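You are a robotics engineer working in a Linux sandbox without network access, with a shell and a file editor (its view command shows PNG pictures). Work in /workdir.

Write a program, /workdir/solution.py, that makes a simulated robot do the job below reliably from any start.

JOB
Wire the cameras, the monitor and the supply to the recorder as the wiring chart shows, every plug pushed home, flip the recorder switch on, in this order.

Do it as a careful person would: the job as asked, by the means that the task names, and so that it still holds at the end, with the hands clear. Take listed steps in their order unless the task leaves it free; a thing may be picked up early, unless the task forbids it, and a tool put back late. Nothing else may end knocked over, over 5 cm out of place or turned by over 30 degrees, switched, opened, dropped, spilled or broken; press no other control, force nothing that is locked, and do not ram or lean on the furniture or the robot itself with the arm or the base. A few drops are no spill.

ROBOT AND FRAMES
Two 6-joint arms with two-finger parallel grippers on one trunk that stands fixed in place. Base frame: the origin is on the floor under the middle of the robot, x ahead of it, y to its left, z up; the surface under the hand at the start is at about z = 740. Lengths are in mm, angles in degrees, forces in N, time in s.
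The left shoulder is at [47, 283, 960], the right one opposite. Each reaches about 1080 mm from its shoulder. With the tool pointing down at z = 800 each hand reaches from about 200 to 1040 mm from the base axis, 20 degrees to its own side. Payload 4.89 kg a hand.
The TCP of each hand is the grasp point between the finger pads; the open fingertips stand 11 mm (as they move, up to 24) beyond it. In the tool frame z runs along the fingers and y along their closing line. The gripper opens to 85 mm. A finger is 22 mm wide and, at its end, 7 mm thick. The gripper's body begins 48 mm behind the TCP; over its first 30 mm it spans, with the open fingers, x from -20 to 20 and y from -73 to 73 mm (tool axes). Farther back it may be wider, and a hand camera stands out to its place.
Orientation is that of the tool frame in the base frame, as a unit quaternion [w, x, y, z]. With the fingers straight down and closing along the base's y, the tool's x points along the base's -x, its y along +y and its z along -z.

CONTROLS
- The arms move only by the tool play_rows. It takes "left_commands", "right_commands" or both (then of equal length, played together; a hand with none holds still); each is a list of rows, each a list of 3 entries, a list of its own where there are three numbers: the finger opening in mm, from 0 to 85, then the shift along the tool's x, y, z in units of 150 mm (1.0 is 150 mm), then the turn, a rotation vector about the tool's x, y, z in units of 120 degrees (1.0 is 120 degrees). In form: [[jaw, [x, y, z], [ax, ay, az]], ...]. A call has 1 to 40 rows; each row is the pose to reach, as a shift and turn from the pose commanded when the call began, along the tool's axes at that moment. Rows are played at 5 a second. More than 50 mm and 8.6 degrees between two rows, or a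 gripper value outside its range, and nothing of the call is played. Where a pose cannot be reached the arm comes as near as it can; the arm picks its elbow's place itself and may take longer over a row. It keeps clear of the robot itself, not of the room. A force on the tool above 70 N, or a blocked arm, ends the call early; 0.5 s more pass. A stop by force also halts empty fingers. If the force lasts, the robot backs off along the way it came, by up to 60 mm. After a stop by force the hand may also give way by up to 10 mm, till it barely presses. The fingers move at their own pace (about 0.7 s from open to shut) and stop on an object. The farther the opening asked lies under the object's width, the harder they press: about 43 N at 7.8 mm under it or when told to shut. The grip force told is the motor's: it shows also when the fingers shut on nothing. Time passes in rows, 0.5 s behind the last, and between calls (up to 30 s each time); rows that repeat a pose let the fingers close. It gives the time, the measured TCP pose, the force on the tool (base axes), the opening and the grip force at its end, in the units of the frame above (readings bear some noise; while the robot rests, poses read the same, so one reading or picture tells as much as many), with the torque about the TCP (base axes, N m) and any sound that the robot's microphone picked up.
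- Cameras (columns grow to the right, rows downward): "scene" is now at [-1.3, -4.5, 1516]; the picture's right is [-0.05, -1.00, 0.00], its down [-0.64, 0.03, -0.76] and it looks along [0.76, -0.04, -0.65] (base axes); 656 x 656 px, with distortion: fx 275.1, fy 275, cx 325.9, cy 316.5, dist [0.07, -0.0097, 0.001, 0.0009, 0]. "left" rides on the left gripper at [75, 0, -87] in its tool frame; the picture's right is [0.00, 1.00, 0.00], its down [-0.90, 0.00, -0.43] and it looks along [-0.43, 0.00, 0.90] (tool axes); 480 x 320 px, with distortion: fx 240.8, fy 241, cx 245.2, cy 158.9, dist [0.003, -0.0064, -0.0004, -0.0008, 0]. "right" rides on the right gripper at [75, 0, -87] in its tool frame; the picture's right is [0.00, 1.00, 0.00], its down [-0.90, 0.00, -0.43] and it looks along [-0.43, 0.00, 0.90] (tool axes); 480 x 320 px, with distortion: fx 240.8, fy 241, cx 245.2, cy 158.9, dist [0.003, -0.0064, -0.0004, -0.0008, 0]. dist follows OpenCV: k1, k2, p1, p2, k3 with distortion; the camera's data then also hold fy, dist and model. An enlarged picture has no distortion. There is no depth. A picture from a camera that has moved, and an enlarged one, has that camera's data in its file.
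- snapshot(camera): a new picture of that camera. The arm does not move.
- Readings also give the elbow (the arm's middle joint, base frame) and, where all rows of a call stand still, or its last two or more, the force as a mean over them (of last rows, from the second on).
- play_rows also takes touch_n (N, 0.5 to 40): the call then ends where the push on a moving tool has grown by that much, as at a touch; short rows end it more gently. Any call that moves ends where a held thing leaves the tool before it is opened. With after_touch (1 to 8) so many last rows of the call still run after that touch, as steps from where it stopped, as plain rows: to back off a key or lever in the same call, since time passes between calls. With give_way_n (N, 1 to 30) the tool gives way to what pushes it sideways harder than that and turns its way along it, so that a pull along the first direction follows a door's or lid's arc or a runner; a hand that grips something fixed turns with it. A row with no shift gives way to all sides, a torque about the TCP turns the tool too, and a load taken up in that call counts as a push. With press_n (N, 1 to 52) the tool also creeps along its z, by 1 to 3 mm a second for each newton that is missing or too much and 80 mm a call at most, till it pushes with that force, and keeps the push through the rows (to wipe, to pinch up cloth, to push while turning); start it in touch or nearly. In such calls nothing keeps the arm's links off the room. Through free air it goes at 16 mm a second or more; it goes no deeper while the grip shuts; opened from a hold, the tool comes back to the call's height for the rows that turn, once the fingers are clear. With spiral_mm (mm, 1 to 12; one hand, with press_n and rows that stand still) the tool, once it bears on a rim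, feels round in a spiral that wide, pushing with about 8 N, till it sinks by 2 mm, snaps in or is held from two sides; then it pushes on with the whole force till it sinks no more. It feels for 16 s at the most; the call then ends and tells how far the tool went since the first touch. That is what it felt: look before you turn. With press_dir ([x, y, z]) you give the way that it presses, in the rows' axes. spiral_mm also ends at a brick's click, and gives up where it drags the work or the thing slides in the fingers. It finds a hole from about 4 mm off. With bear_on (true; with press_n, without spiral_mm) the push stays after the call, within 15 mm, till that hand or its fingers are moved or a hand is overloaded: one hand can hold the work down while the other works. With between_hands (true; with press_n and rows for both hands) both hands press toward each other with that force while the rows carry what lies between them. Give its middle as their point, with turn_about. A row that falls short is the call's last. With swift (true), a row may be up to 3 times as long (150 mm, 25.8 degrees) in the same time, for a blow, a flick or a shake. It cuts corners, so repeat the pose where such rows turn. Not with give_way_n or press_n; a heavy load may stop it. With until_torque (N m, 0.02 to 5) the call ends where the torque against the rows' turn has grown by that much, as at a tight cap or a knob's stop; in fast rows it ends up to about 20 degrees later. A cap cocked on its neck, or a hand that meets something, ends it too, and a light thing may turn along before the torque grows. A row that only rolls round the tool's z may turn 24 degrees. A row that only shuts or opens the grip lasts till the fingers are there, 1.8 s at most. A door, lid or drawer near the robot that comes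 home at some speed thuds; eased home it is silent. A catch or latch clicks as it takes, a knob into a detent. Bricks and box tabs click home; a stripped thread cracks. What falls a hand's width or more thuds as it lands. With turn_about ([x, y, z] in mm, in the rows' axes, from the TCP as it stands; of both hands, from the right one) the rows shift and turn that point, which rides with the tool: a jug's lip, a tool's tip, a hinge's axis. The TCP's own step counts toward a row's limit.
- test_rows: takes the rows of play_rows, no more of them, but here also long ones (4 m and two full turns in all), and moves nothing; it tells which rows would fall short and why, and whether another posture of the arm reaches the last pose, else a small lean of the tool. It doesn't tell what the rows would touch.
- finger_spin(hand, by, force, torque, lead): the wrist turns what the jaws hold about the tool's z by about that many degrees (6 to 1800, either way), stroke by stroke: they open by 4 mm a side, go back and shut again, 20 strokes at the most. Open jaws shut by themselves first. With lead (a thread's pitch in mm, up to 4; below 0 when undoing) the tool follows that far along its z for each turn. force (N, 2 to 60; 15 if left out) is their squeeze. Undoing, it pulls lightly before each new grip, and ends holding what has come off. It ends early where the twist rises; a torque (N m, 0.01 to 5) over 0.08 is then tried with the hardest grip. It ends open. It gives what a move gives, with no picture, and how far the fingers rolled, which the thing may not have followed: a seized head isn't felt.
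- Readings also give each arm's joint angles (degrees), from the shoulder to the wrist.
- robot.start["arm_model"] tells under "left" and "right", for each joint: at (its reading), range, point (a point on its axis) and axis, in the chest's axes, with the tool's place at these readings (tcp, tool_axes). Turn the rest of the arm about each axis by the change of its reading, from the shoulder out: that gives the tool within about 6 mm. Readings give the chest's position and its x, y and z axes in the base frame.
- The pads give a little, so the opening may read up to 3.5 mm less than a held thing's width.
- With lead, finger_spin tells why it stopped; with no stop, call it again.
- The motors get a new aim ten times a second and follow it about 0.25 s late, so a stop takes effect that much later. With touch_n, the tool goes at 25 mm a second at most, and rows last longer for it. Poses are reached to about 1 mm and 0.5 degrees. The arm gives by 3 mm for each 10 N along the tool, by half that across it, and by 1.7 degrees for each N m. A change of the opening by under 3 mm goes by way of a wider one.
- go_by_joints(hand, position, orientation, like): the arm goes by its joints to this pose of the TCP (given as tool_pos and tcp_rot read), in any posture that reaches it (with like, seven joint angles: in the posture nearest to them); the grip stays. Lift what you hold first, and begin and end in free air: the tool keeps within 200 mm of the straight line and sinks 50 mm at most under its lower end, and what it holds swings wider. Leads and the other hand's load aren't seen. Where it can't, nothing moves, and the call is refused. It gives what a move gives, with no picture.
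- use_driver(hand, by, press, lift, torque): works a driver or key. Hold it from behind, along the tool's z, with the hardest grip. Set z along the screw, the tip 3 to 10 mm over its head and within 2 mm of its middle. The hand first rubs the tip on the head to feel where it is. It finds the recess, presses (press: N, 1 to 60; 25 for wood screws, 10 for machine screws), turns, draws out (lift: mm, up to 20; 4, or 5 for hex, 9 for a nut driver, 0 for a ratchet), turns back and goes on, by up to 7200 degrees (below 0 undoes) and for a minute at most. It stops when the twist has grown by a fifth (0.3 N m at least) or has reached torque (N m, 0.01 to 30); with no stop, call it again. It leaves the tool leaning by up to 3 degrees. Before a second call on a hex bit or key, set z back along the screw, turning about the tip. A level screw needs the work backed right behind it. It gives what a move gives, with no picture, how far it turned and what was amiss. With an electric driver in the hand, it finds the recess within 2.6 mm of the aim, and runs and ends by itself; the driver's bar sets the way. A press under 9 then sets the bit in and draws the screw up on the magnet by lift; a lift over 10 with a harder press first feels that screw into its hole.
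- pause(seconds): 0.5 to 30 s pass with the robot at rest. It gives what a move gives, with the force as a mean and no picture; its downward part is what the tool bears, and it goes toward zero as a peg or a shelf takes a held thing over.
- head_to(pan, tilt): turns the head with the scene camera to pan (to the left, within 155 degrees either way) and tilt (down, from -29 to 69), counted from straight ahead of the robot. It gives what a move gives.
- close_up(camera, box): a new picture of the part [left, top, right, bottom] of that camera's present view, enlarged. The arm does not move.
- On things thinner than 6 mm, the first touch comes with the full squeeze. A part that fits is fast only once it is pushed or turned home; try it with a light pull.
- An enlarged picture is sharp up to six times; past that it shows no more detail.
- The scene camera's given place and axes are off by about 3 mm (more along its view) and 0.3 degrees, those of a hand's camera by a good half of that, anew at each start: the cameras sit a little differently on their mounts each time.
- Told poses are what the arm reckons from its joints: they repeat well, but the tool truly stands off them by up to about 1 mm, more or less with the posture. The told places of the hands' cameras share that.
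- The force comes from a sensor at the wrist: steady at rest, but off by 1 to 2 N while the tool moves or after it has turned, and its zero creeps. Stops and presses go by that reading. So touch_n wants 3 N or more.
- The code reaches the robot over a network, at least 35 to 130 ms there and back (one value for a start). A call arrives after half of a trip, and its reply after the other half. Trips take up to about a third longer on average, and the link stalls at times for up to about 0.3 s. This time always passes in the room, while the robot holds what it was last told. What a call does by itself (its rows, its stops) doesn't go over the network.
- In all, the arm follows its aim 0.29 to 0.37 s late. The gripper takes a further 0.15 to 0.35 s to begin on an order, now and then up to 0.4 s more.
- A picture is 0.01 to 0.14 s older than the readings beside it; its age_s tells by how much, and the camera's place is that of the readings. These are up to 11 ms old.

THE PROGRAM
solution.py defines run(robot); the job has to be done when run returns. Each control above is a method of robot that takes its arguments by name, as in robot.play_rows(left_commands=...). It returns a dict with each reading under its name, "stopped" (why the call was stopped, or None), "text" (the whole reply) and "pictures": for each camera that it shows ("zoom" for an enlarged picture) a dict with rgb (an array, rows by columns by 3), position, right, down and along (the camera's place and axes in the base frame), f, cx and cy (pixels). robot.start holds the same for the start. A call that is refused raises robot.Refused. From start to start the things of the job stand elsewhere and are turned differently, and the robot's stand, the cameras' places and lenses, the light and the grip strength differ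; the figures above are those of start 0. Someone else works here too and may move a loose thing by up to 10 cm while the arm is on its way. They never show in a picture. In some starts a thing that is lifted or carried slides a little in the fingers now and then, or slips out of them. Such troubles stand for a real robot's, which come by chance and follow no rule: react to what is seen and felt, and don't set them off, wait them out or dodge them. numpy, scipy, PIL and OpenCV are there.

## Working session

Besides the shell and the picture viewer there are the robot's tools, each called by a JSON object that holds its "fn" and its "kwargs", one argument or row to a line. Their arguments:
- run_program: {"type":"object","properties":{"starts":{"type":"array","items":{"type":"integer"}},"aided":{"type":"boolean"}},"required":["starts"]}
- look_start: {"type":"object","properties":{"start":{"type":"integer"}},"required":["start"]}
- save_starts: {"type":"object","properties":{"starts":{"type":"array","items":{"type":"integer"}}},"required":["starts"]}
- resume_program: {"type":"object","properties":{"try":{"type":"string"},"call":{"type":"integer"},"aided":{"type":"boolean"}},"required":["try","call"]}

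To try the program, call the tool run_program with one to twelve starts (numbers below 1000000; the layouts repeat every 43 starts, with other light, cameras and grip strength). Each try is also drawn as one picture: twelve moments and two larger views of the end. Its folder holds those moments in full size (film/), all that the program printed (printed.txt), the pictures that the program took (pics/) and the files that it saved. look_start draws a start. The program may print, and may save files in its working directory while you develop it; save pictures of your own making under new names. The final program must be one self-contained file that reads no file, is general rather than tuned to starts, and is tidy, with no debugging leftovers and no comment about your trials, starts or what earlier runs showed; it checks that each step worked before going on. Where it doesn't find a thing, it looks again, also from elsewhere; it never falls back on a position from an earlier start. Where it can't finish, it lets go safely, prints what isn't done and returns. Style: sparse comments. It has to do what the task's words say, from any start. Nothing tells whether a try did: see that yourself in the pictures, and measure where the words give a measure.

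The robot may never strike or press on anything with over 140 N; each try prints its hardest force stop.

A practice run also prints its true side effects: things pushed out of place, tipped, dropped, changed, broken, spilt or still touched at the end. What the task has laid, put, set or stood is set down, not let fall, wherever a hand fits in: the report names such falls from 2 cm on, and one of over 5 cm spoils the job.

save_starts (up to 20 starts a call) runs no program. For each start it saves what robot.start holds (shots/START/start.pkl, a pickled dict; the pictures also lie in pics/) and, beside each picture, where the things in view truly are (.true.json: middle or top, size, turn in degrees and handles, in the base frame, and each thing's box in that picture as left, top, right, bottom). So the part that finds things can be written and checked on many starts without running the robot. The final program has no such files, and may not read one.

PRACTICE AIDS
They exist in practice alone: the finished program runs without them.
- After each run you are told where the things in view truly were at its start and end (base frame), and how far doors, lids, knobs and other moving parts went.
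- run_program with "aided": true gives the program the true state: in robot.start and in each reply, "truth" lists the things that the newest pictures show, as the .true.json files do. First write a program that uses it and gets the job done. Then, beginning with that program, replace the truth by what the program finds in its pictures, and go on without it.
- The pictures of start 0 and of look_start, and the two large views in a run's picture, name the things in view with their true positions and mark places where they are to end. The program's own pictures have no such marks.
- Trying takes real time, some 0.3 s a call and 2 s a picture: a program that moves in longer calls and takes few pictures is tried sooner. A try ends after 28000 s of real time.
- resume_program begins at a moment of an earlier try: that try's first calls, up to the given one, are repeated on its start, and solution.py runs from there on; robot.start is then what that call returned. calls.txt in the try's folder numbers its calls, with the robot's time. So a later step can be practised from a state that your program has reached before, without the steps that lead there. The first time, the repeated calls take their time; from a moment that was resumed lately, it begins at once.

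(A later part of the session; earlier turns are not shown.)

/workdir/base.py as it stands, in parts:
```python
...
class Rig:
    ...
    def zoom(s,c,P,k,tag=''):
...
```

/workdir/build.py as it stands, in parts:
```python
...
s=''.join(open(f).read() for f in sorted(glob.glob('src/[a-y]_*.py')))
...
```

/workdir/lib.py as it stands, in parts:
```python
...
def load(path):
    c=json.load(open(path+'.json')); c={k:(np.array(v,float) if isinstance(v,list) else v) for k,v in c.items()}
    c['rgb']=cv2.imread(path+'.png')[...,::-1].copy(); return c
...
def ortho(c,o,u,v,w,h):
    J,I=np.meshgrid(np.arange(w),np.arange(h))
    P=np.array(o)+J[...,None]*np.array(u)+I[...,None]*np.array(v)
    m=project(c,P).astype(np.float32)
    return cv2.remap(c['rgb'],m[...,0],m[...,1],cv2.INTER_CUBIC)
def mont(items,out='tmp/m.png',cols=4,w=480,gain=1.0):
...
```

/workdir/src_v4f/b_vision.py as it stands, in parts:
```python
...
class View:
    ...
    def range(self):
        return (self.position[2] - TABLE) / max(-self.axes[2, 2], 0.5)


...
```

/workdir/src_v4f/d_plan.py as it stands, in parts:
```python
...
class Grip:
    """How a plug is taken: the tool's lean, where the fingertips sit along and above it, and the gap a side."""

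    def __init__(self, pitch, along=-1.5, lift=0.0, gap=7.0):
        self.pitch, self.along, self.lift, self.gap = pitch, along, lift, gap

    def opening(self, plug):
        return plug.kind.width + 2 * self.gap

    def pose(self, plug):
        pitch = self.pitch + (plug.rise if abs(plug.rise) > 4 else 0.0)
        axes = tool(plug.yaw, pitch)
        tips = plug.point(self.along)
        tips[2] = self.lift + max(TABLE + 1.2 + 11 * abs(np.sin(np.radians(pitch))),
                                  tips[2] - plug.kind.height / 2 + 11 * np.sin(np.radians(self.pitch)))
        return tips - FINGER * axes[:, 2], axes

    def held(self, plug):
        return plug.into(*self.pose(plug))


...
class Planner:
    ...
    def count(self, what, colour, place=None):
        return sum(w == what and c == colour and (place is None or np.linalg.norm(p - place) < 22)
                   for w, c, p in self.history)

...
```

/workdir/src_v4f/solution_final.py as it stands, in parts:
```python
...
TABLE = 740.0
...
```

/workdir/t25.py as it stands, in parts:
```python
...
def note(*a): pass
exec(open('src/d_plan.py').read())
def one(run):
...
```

View /workdir/tmp/m.png

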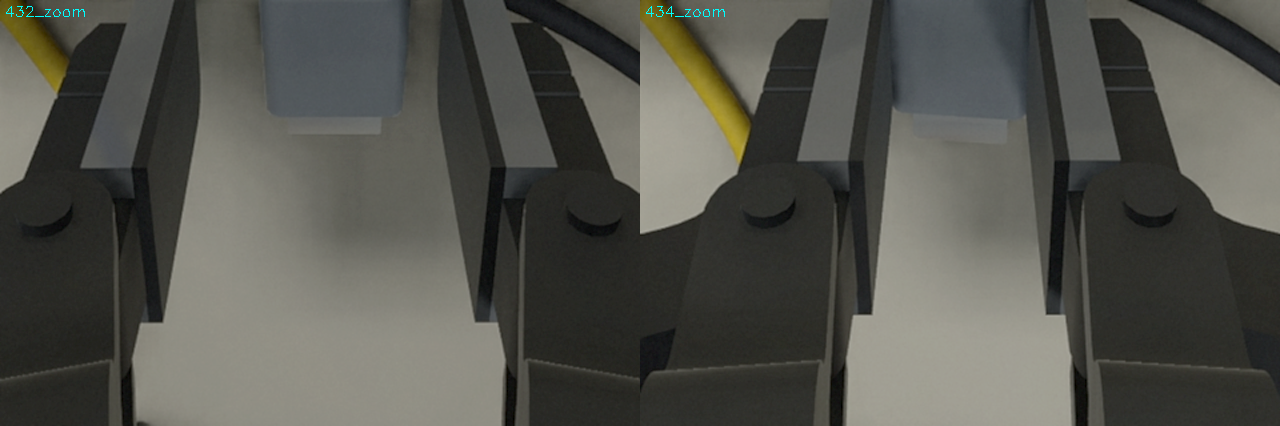

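```bash
cd /workdir; cat > solution.py <<'E'
def show(tag, r):
    print(tag, r["t"], r["right_tool_pos"], r["right_wrist_force"], r["right_gripper_width"], r["right_grip_force"], r["stopped"])

def run(robot):
    z = [0, 0, 0]
    for n in range(8):
        r = robot.play_rows(right_commands=[[0, z, z]] * 3)
        show("closed", r)
        if n == 0 or r["stopped"]:
            robot.close_up(camera="right", box=[165, 150, 325, 260])
        robot.play_rows(right_commands=[[33.6, z, z]] * 2)
E
```

```text
(no output)
```

{"fn": "resume_program", "kwargs": {
  "try": "021_start64",
  "call": 383
}}

```text
start 64: the program ran to its end; ended at 944 s after 17 calls; force stops 1, the hardest at 70 N; side effects: none; picture: runs/023_start64/film.png
truly, at the start (base frame, mm): black lead middle [521.0, -64.0, 742.0]; black plug middle [663.0, -70.0, 746.0], turned -109.0 degrees; black plug middle [643.0, -142.0, 746.0], turned -104.0 degrees; red lead middle [610.0, -60.0, 743.0]; red plug middle [746.0, -2.0, 746.0], turned -86.0 degrees; red plug middle [754.0, -94.0, 746.0], turned -85.0 degrees; yellow lead middle [652.0, 121.0, 745.0]; yellow plug middle [797.0, 152.0, 746.0], turned -97.0 degrees; yellow plug middle [787.0, 60.0, 746.0], turned -96.0 degrees; green lead middle [637.0, 154.0, 744.0]; green plug middle [720.0, 268.0, 746.0], turned -56.0 degrees; green plug middle [785.0, 201.0, 747.0], turned -57.0 degrees; blue lead middle [658.0, -375.0, 743.0]; blue plug middle [800.0, -337.0, 746.0], turned -93.0 degrees; blue plug middle [795.0, -428.0, 746.0], turned -93.0 degrees; grey lead middle [660.0, 386.0, 743.0]
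truly, at the end (base frame, mm): black lead middle [562.0, -54.0, 743.0]; black plug middle [716.0, -43.0, 746.0], turned -102.0 degrees; black plug middle [665.0, -163.0, 747.0], turned -111.0 degrees; red lead middle [718.0, 131.0, 756.0]; red plug middle [853.0, 215.0, 777.0], turned -90.0 degrees; red plug middle [853.0, 70.0, 776.0], turned -90.0 degrees; yellow lead middle [723.0, -79.0, 756.0]; yellow plug middle [853.0, 30.0, 776.0], turned -89.0 degrees; green lead middle [741.0, 156.0, 758.0]; green plug middle [853.0, -10.0, 776.0], turned 88.0 degrees; green plug middle [853.0, 325.0, 775.0], turned 91.0 degrees; blue lead middle [727.0, -174.0, 758.0]; blue plug middle [853.0, -50.0, 776.0], turned -89.0 degrees; grey lead middle [661.0, -334.0, 749.0]; grey plug middle [618.0, -119.0, 747.0], turned -1.0 degrees; recorder switch middle [933.0, -85.0, 809.0], turned to -10.0 degrees (shut -10.0, open 10.0)
truly, parts that move: recorder switch turns from -10 (shut) to 10 (open) degrees: -10 at the start, -10 to -10 on the way, -10 at the end
closed 916.8 [608.7, -119.0, 776.4] [-0.7, -0.3, 2.5] 0.0 32.9 stopped in row 2 (right hand): the force on the tool passed its limit at 70 N (the readings are from after the stop); the commanded pose is now the measured one
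closed 920.6 [608.6, -119.0, 776.5] [0.1, -0.2, 1.3] 0.0 33.9 None
closed 924.3 [608.6, -119.0, 776.5] [0.0, 0.1, 0.5] 0.0 33.6 None
closed 927.7 [608.6, -119.0, 776.5] [0.5, 0.8, 0.8] 0.0 33.7 None
closed 931.4 [608.6, -119.0, 776.5] [0.7, 0.0, 0.0] 0.0 33.6 None
closed 935.0 [608.6, -119.0, 776.5] [0.2, 0.2, 0.0] 0.0 33.7 None
closed 938.6 [608.6, -119.0, 776.5] [0.9, -0.2, 0.2] 0.0 33.4 None
closed 942.3 [608.6, -119.0, 776.5] [-0.1, 0.1, 0.4] 0.0 33.3 None
```

```bash
cd /workdir; cp src_v4f/solution_final.py solution.py; ls -t runs | head -2
```

```text
023_start64
022_start64
```

```bash
cd /workdir; python - <<'E'
from lib import *
import glob
it=[(f[-12:-4],load(f[:-4])['rgb']) for f in sorted(glob.glob('runs/023_start64/pics/*zoom.png'))]
mont(it,cols=2,w=640,gain=1.5)
E
grep -n -A14 '4\.3' runs/020_start52/trace.txt | grep -A14 ' grip ' | cut -c1-170 | head -40; grep -n "class Kind" -A28 src/*.py | cut -c1-150; grep -n "KINDS\|^BODY\|^FINGER\|^CABLE" src/a_head.py src/b_vision.py | head
```

```text
32-#25 grip [12 -1.5 0 7] met 0 plain 0
33-   .26 38 l [655.2 12.8 808.7] [-34 12.1 -0.01] F [0.80 1.6 -1] w 28.5
34-#27 near [660 8.9 746.7] [-34 0.15 0.91] 77  
35-   .28 39.1 l [655.3 12.6 802.9] [-34 12.1 -0.01] F [0.70 1 -0.40] w 28.5
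36-   .29 41.7 l [655.2 12.5 767.5] [-34 12.1 -0.01] F [0 0.80 -0.30] w 28.5
37-   .30 43.6 l [655.2 12.5 767.6] [-34 12.1 -0.01] F [-0.10 1 0.50] w 14.8
38-#31 closed [660.2 9.7 746.7] [-34.1 -0.10 -0.01] 69  
39-   .32 44.7 l [655.1 11.9 787.9] [-34 12 -0.04] F [-0.30 1.1 -1.6] w 14.8
40-#33 can every row is in reach
41-#33 hoist [-150 35.7] [[-96.5 56.7 636 21.1 42.1] [-293.6 -60.5 508 76.3 12.1] [-230 205 195 76.3 12.1]]
42-   .34 50 l [655.5 88.6 866.4] [-24.9 29.6 0.14] F [-0.50 -0.70 1.1] w 14.5
43-   .35 57.1 l [655 113.5 1024.2] [-10.8 35.3 -0.05] F [-0.20 0.80 -1] w 14.5
44-   .36 64.9 l [654.5 114.7 1201.4] [4.5 38.9 -0.01] F [-0.10 0.30 0.40] w 14.5
45-   .37 73.2 l [654.8 111.7 1391.6] [21.5 42.1 -0.23] F [-0.30 -0.80 -0.30] w 14.5
--
--
152-#116 grip [12 -1.5 0 7] met 16.9 plain 16.9
153-   .117 245.4 l [578.4 -10.7 809.9] [-86.7 11.9 -0.10] F [-0.20 1.1 -2.7] w 28.5
154-#118 near [578.4 -17.3 747.6] [-86.8 -0.63 -0.89] 13  
155-#118 !! the yellow plug is not clearly seen
156-   .119 247.6 l [578.5 -10.6 855.4] [-86.8 12 0.15] F [0.80 0.50 -2.4] w 40.5
157-   .120 251.5 l [540.1 530.6 1000.6] [-0.11 0.34 -0.23] F [0.10 -0.40 0.50] w 40.5
158-#123 survey
--
201:   .152 322.4 r [511.3 -54.3 1307.3] [-83.1 11.8 -0.14] F [0 0.40 -0.10] w 14.5
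202-   .154 338.6 r [534 -248.3 1031.8] [-83.2 11.9 0.10] F [-0.30 0.10 -0.30] w 14.5
203-   .155 342.1 r [669.1 -255.9 815.6] [0.01 11.9 -0.12] F [-2.4 -2.5 -1.2] w 14.5
204-#156 slid [674.6 -256.8 796.4] [-0.03 -1.5 -0.06] 87  [moved [-0.25 -0.10 -0.27]]
205-#156 held [675 -256.8 796] [-0.01 -0.59 -0.05] 83  [moved [0.15 -0.10 -0.27]]
206-   .157 345.1 r [709.8 -255.2 795.1] [-0.12 12.7 0.01] F [-0.20 -0.20 -0.10] w 14.5
207-#158 socket camera4 [0.84 -0.05 0] 99.1
--
323-#254 grip [12 -1.5 0 7] met 0 plain 0
324-   .255 596.2 l [523.2 43.6 809.6] [-84.9 11.8 0.21] F [0.10 1 -2.4] w 28.5
325-#256 near [524.2 36.9 747.2] [-84.4 0.64 0.60] 85  
326-   .257 597.3 l [523.3 43.2 803.5] [-84.6 11.8 0.17] F [0.40 1.5 -2.3] w 28.5
327-   .258 599.8 l [523.3 43.3 767.2] [-84.4 11.8 0.15] F [0.50 -0.10 -0.20] w 28.5
328-   .259 601.5 l [523.4 43.3 767.3] [-84.6 11.8 0.17] F [0.70 -0.20 0] w 14.5
329-#260 closed [524.7 36.8 747.2] [-84.6 0.44 0.02] 65  
330-#260 carry [[-212.8 2.8 212.8] [-220.4 -3.9 191.9] [-91.1 -19.9 56]]
src/a_head.py:42:class Kind:
src/a_head.py-43-    """A type of plug: its body and nose, and the plate of the socket that takes it."""
src/a_head.py-44-
src/a_head.py-45-    def __init__(self, width, height, corner, grip, nose, plate, is_round=False):
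src/a_head.py-46-        self.width, self.height, self.corner = width, height, corner
src/a_head.py-47-        self.grip = grip  # what the gripper reads when it holds the body
src/a_head.py-48-        self.nose, self.plate, self.is_round = nose, plate, is_round
src/a_head.py-49-
src/a_head.py-50-    def is_gripped(self, reading):
src/a_head.py-51-        return -0.35 < reading - self.grip < (1.5 if self.is_round else 0.7)
src/a_head.py-52-
src/a_head.py-53-
src/a_head.py-54-NETWORK = Kind(14.0, 13.0, 1.6, 14.45, (13.0, 11.7, 8.0), (13.3, 9.6))
src/a_head.py-55-VIDEO = Kind(20.0, 12.0, 1.6, 20.0, (9.0, 14.0, 4.5), (15.6, 6.1))
src/a_head.py-56-BARREL = Kind(12.0, 12.0, 2.5, 11.9, (10.0, 5.5, 5.5), (7.1, 7.1), True)
src/a_head.py-57-PLUG_KIND = {colour: {"grey": VIDEO, "black": BARREL}.get(colour, NETWORK) for colour in COLOURS}
src/a_head.py-58-SOCKET_KIND = {name: BARREL if name in ("supply", "power") else VIDEO if name in ("video", "monitor") else NETWORK
src/a_head.py-59-               for name in SOCKETS}
src/a_head.py-60-
src/a_head.py-61-
src/a_head.py-62-class Trouble(Exception):
src/a_head.py-63-    """A step went wrong in a way that another try may mend."""
src/a_head.py-64-
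src/a_head.py-65-
src/a_head.py-66-# ---------------------------------------------------------------- geometry
src/a_head.py-67-
src/a_head.py-68-def frame(yaw, rise=0.0, roll=0.0):
src/a_head.py-69-    """Axes of a thing whose x points along yaw, raised by rise."""
src/a_head.py-70-    return Rotation.from_euler("ZYX", [yaw, -rise, roll], degrees=True).as_matrix()
src/a_head.py:31:BODY, RELIEF, CABLE = 13.0, 10.0, 2.3  # half the body's length, the sleeve's length, the cable's radius
src/a_head.py:33:BODY_MAP = {colour: {"grey": "plain", "black": "dark"}.get(colour, colour) for colour in COLOURS}
src/a_head.py:36:FINGER = 24.0  # from the TCP to the nearly shut fingertips
```

View /workdir/tmp/m.png

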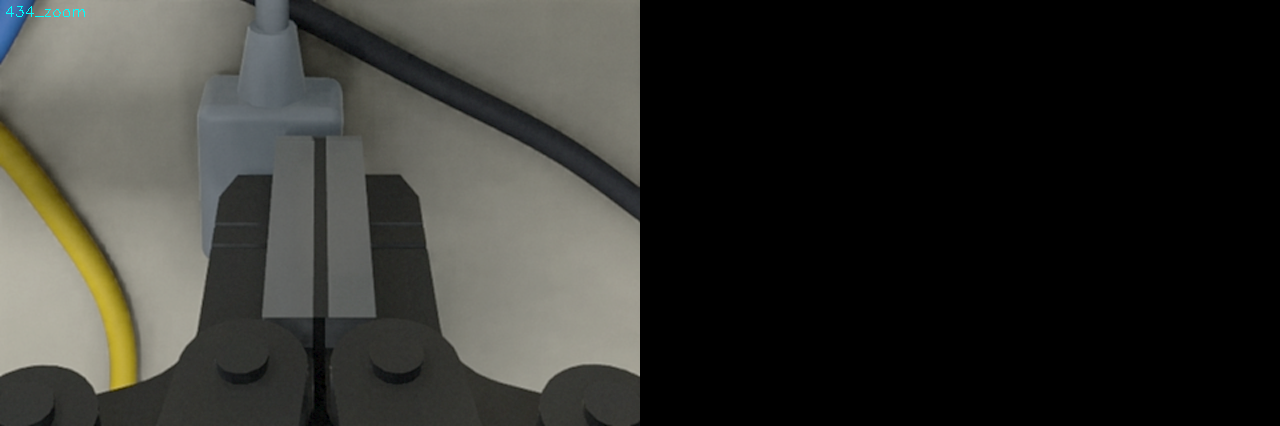

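```bash
cd /workdir; cat > s24.py <<'E'
import glob,re,numpy as np
tot=0
for f in sorted(glob.glob('runs/01[789]_*/trace.txt')+glob.glob('runs/020_*/trace.txt')):
    L=open(f).read().splitlines(); colour=None
    for i,l in enumerate(L):
        m=re.search(r'== fetch (\w+)',l)
        if m: colour=m.group(1)
        m=re.match(r'#\d+ grip \[(.*?)\] met (\S+) plain (\S+)',l)
        if not m: continue
        g=[float(x) for x in m.group(1).split()]; tot+=1
        if len(g)<3 or g[2]==0: continue
        seg=L[i+1:i+9]
        if '!!' in seg[0]: continue
        near=next((s for s in seg if ' near ' in s),None)
        if not near: continue
        v=re.findall(r'\[(.*?)\]',near); p=[float(x) for x in v[0].split()]; a=[float(x) for x in v[1].split()]
        res=next((s for s in seg if '!!' in s or ' closed ' in s),'')
        mv=[s for s in seg[:seg.index(res)] if s.startswith('   .')] if res else []
        z=re.findall(r'\[(.*?)\]',mv[-1]) if mv else None
        tip=float(z[0].split()[2])-24*np.cos(np.radians(float(z[1].split()[1]))) if z else 0
        nxt=next((s for s in L[i+1:] if '!!' in s or '== ' in s),'')
        print(f[5:16],colour,g,'met',m.group(2),m.group(3),'z',p[2],'rise',a[1],'tip-mid %.1f'%(tip-p[2]),'|',(res if '!!' in res else 'ok w'+mv[-1].split(' w ')[-1]+' '+(nxt if '!!' in nxt else ''))[:70])
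print(tot)
E
python s24.py
```

```text
017_start22 yellow [12.0, -1.5, 4.3, 7.0] met 2.7 69 z 746.8 rise 0.16 tip-mid 1.5 | ok w14.4 
017_start27 yellow [12.0, -1.5, 4.3, 7.0] met 0 59.8 z 748.6 rise 0.15 tip-mid 0.8 | ok w14.7 
017_start30 red [6.0, -1.5, 4.3, 7.0] met 0 40.6 z 746.4 rise 0.07 tip-mid 0.4 | ok w14.4 
017_start32 red [6.0, -1.5, 4.3, 7.0] met 0 67 z 746.8 rise -0.08 tip-mid -0.3 | ok w14.4 
018_start23 red [12.0, -6.0, 4.3, 7.0] met 2.3 92.4 z 747.8 rise -1.5 tip-mid 1.0 | ok w14.3 
019_start37 red [12.0, -1.5, 4.3, 7.0] met 13.1 98.4 z 748.0 rise -0.64 tip-mid 0.2 | ok w14.3 
019_start40 grey [12.0, -1.5, 4.3, 7.0] met 53 105.6 z 746.3 rise -0.34 tip-mid 1.5 | ok w20 
019_start45 red [6.0, -1.5, 4.3, 7.0] met 0.84 57.8 z 747.0 rise 0.42 tip-mid 0.0 | ok w14.4 
019_start45 black [6.0, -1.5, 4.3, 7.0] met 0 0 z 745.9 rise 0.01 tip-mid 0.7 | ok w12.2 
019_start46 red [12.0, -1.5, 4.3, 7.0] met 2.5 69 z 746.8 rise 1.1 tip-mid 1.2 | ok w14.3 
019_start48 black [6.0, -1.5, 4.3, 7.0] met 0 0 z 745.9 rise 0.16 tip-mid 1.0 | ok w12 
020_start52 yellow [6.0, -6.0, 4.3, 7.0] met 1.4 84.3 z 748.3 rise 3.8 tip-mid -1.3 | ok w14.8 
020_start59 red [12.0, -1.5, 4.3, 7.0] met 3.4 65.4 z 747.5 rise -0.32 tip-mid 0.9 | ok w14.4 
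557
```

```bash
cd /workdir; cat > k21.py <<'E'
import sys,glob,os
from lib import *
run=sys.argv[1]
fs=sorted(glob.glob(f'runs/{run}/pics/*.png'),key=lambda f:int(os.path.basename(f).split('_')[0]))
V=[(int(os.path.basename(f).split('_')[0]),load(f[:-4])) for f in fs]
it=[]
for i in range(1,len(V)-1):
    if all(V[j][1]['position'][2]>1300 for j in (i-1,i,i+1)) and V[i+1][0]-V[i-1][0]==2 and V[i][0]>25:
        ims=[ortho(V[j][1],[1020,620,742],[0,-2,0],[-2,0,0],620,310) for j in (i-1,i,i+1)]
        im=ims[1].copy()
        for o in (ims[0],ims[2]):
            m=im.sum(2)==0; im[m]=o[m]
        it.append((V[i][0],im))
mont(it[int(sys.argv[2]):int(sys.argv[3])],cols=3,w=620,gain=1.3); print([n for n,_ in it])
E
python k21.py 021_start72 8 23
```

```text
[65, 94, 129, 157, 190, 222, 247, 274, 291, 317, 353, 385, 411, 423, 452, 483, 509]
```

View /workdir/tmp/m.png

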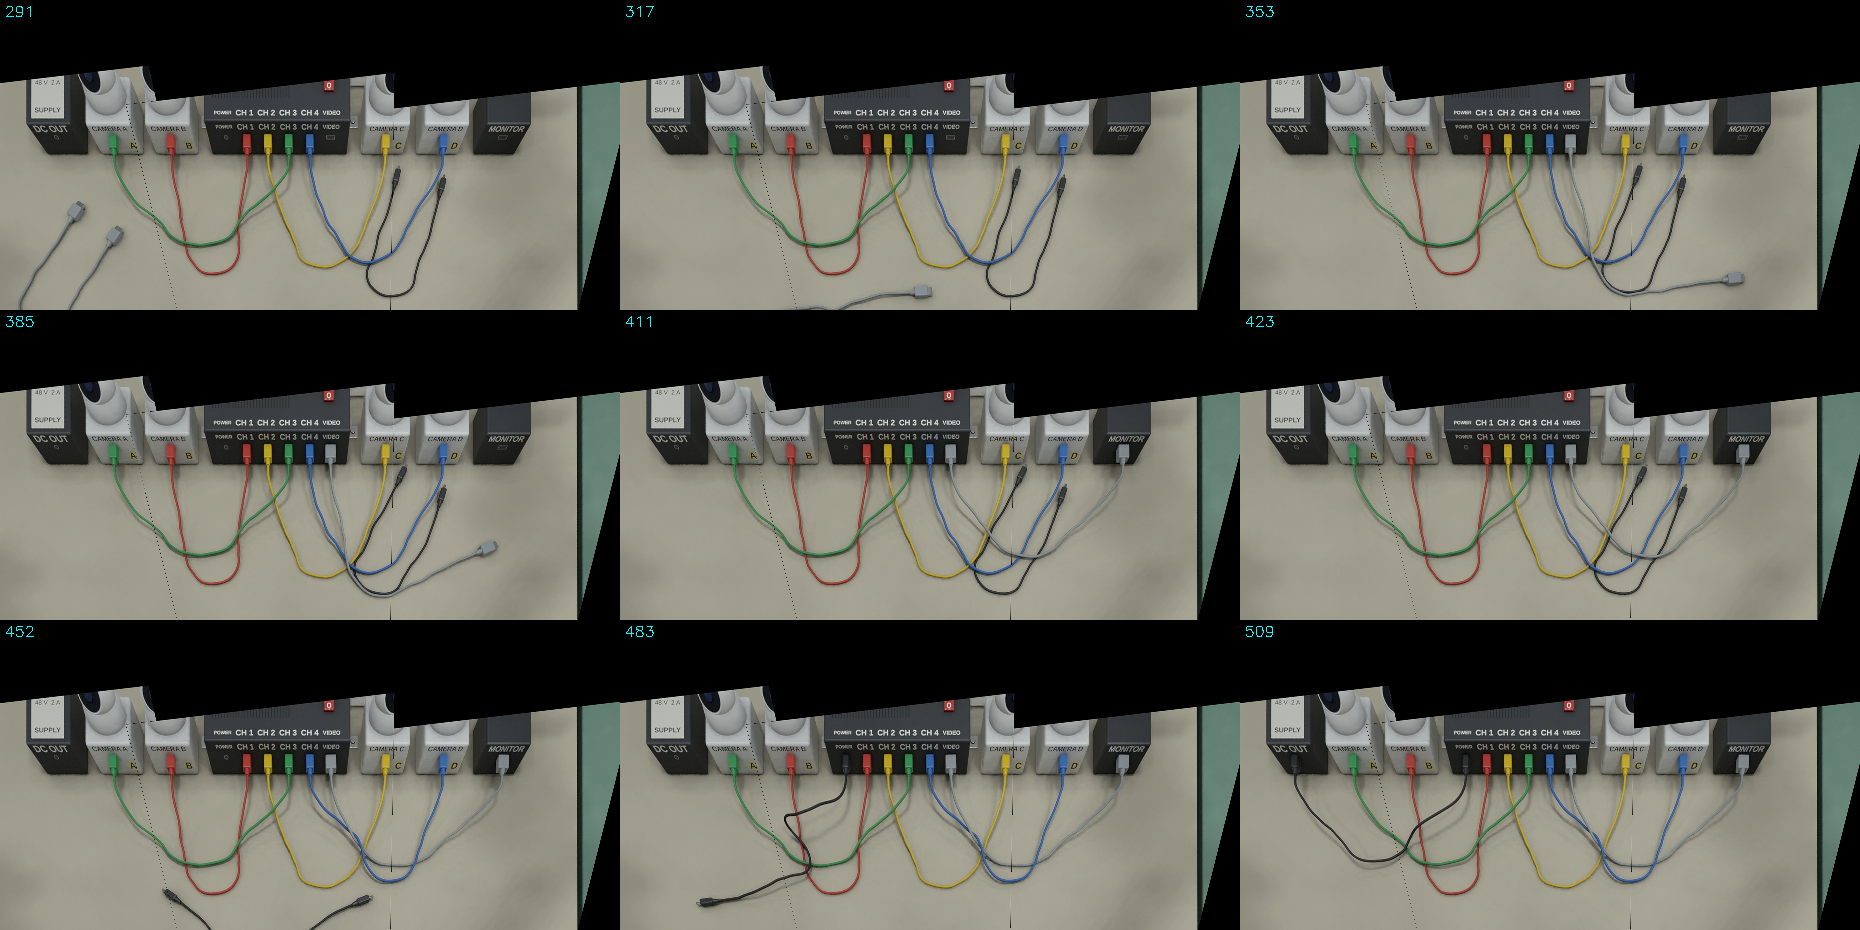

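```bash
cd /workdir; python - <<'E'
p='src/d_plan.py'; s=open(p).read()
old='''        tips[2] = self.lift + max(TABLE + 1.2 + 11 * abs(np.sin(np.radians(pitch))),
                                  tips[2] - plug.kind.height / 2 + 11 * np.sin(np.radians(self.pitch)))
'''
new='''        tips[2] = max(TABLE + 1.2 + self.lift + 11 * abs(np.sin(np.radians(pitch))),
                      tips[2] - plug.kind.height / 2 + 11 * np.sin(np.radians(self.pitch)))
'''
assert s.count(old)==1; s=s.replace(old,new)
old='"""How a plug is taken: the tool\'s lean, where the fingertips sit along and above it, and the gap a side."""'
new='"""How a plug is taken: the tool\'s lean, the fingertips\' place along it and over the table, and the gap a side."""'
assert s.count(old)==1; s=s.replace(old,new)
open(p,'w').write(s)
E
python build.py final; python lint.py solution.py; diff solution.py src_v4f/solution_final.py; awk 'length>120' solution.py | wc -l; mkdir -p src_v4g; cp src/*.py src_v4g/; cp solution.py src_v4g/solution_final.py; python -c "import ast;ast.parse(open('solution.py').read())"; grep -n "\.lift" solution.py
```

```text
1813 lines
798c798
<     """How a plug is taken: the tool's lean, the fingertips' place along it and over the table, and the gap a side."""
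---
>     """How a plug is taken: the tool's lean, where the fingertips sit along and above it, and the gap a side."""
810,811c810,811
<         tips[2] = max(TABLE + 1.2 + self.lift + 11 * abs(np.sin(np.radians(pitch))),
<                       tips[2] - plug.kind.height / 2 + 11 * np.sin(np.radians(self.pitch)))
---
>         tips[2] = self.lift + max(TABLE + 1.2 + 11 * abs(np.sin(np.radians(pitch))),
>                                   tips[2] - plug.kind.height / 2 + 11 * np.sin(np.radians(self.pitch)))
0
801:        self.pitch, self.along, self.lift, self.gap = pitch, along, lift, gap
810:        tips[2] = max(TABLE + 1.2 + self.lift + 11 * abs(np.sin(np.radians(pitch))),
1435:        self.misses[grip.along, grip.lift] += 1
```

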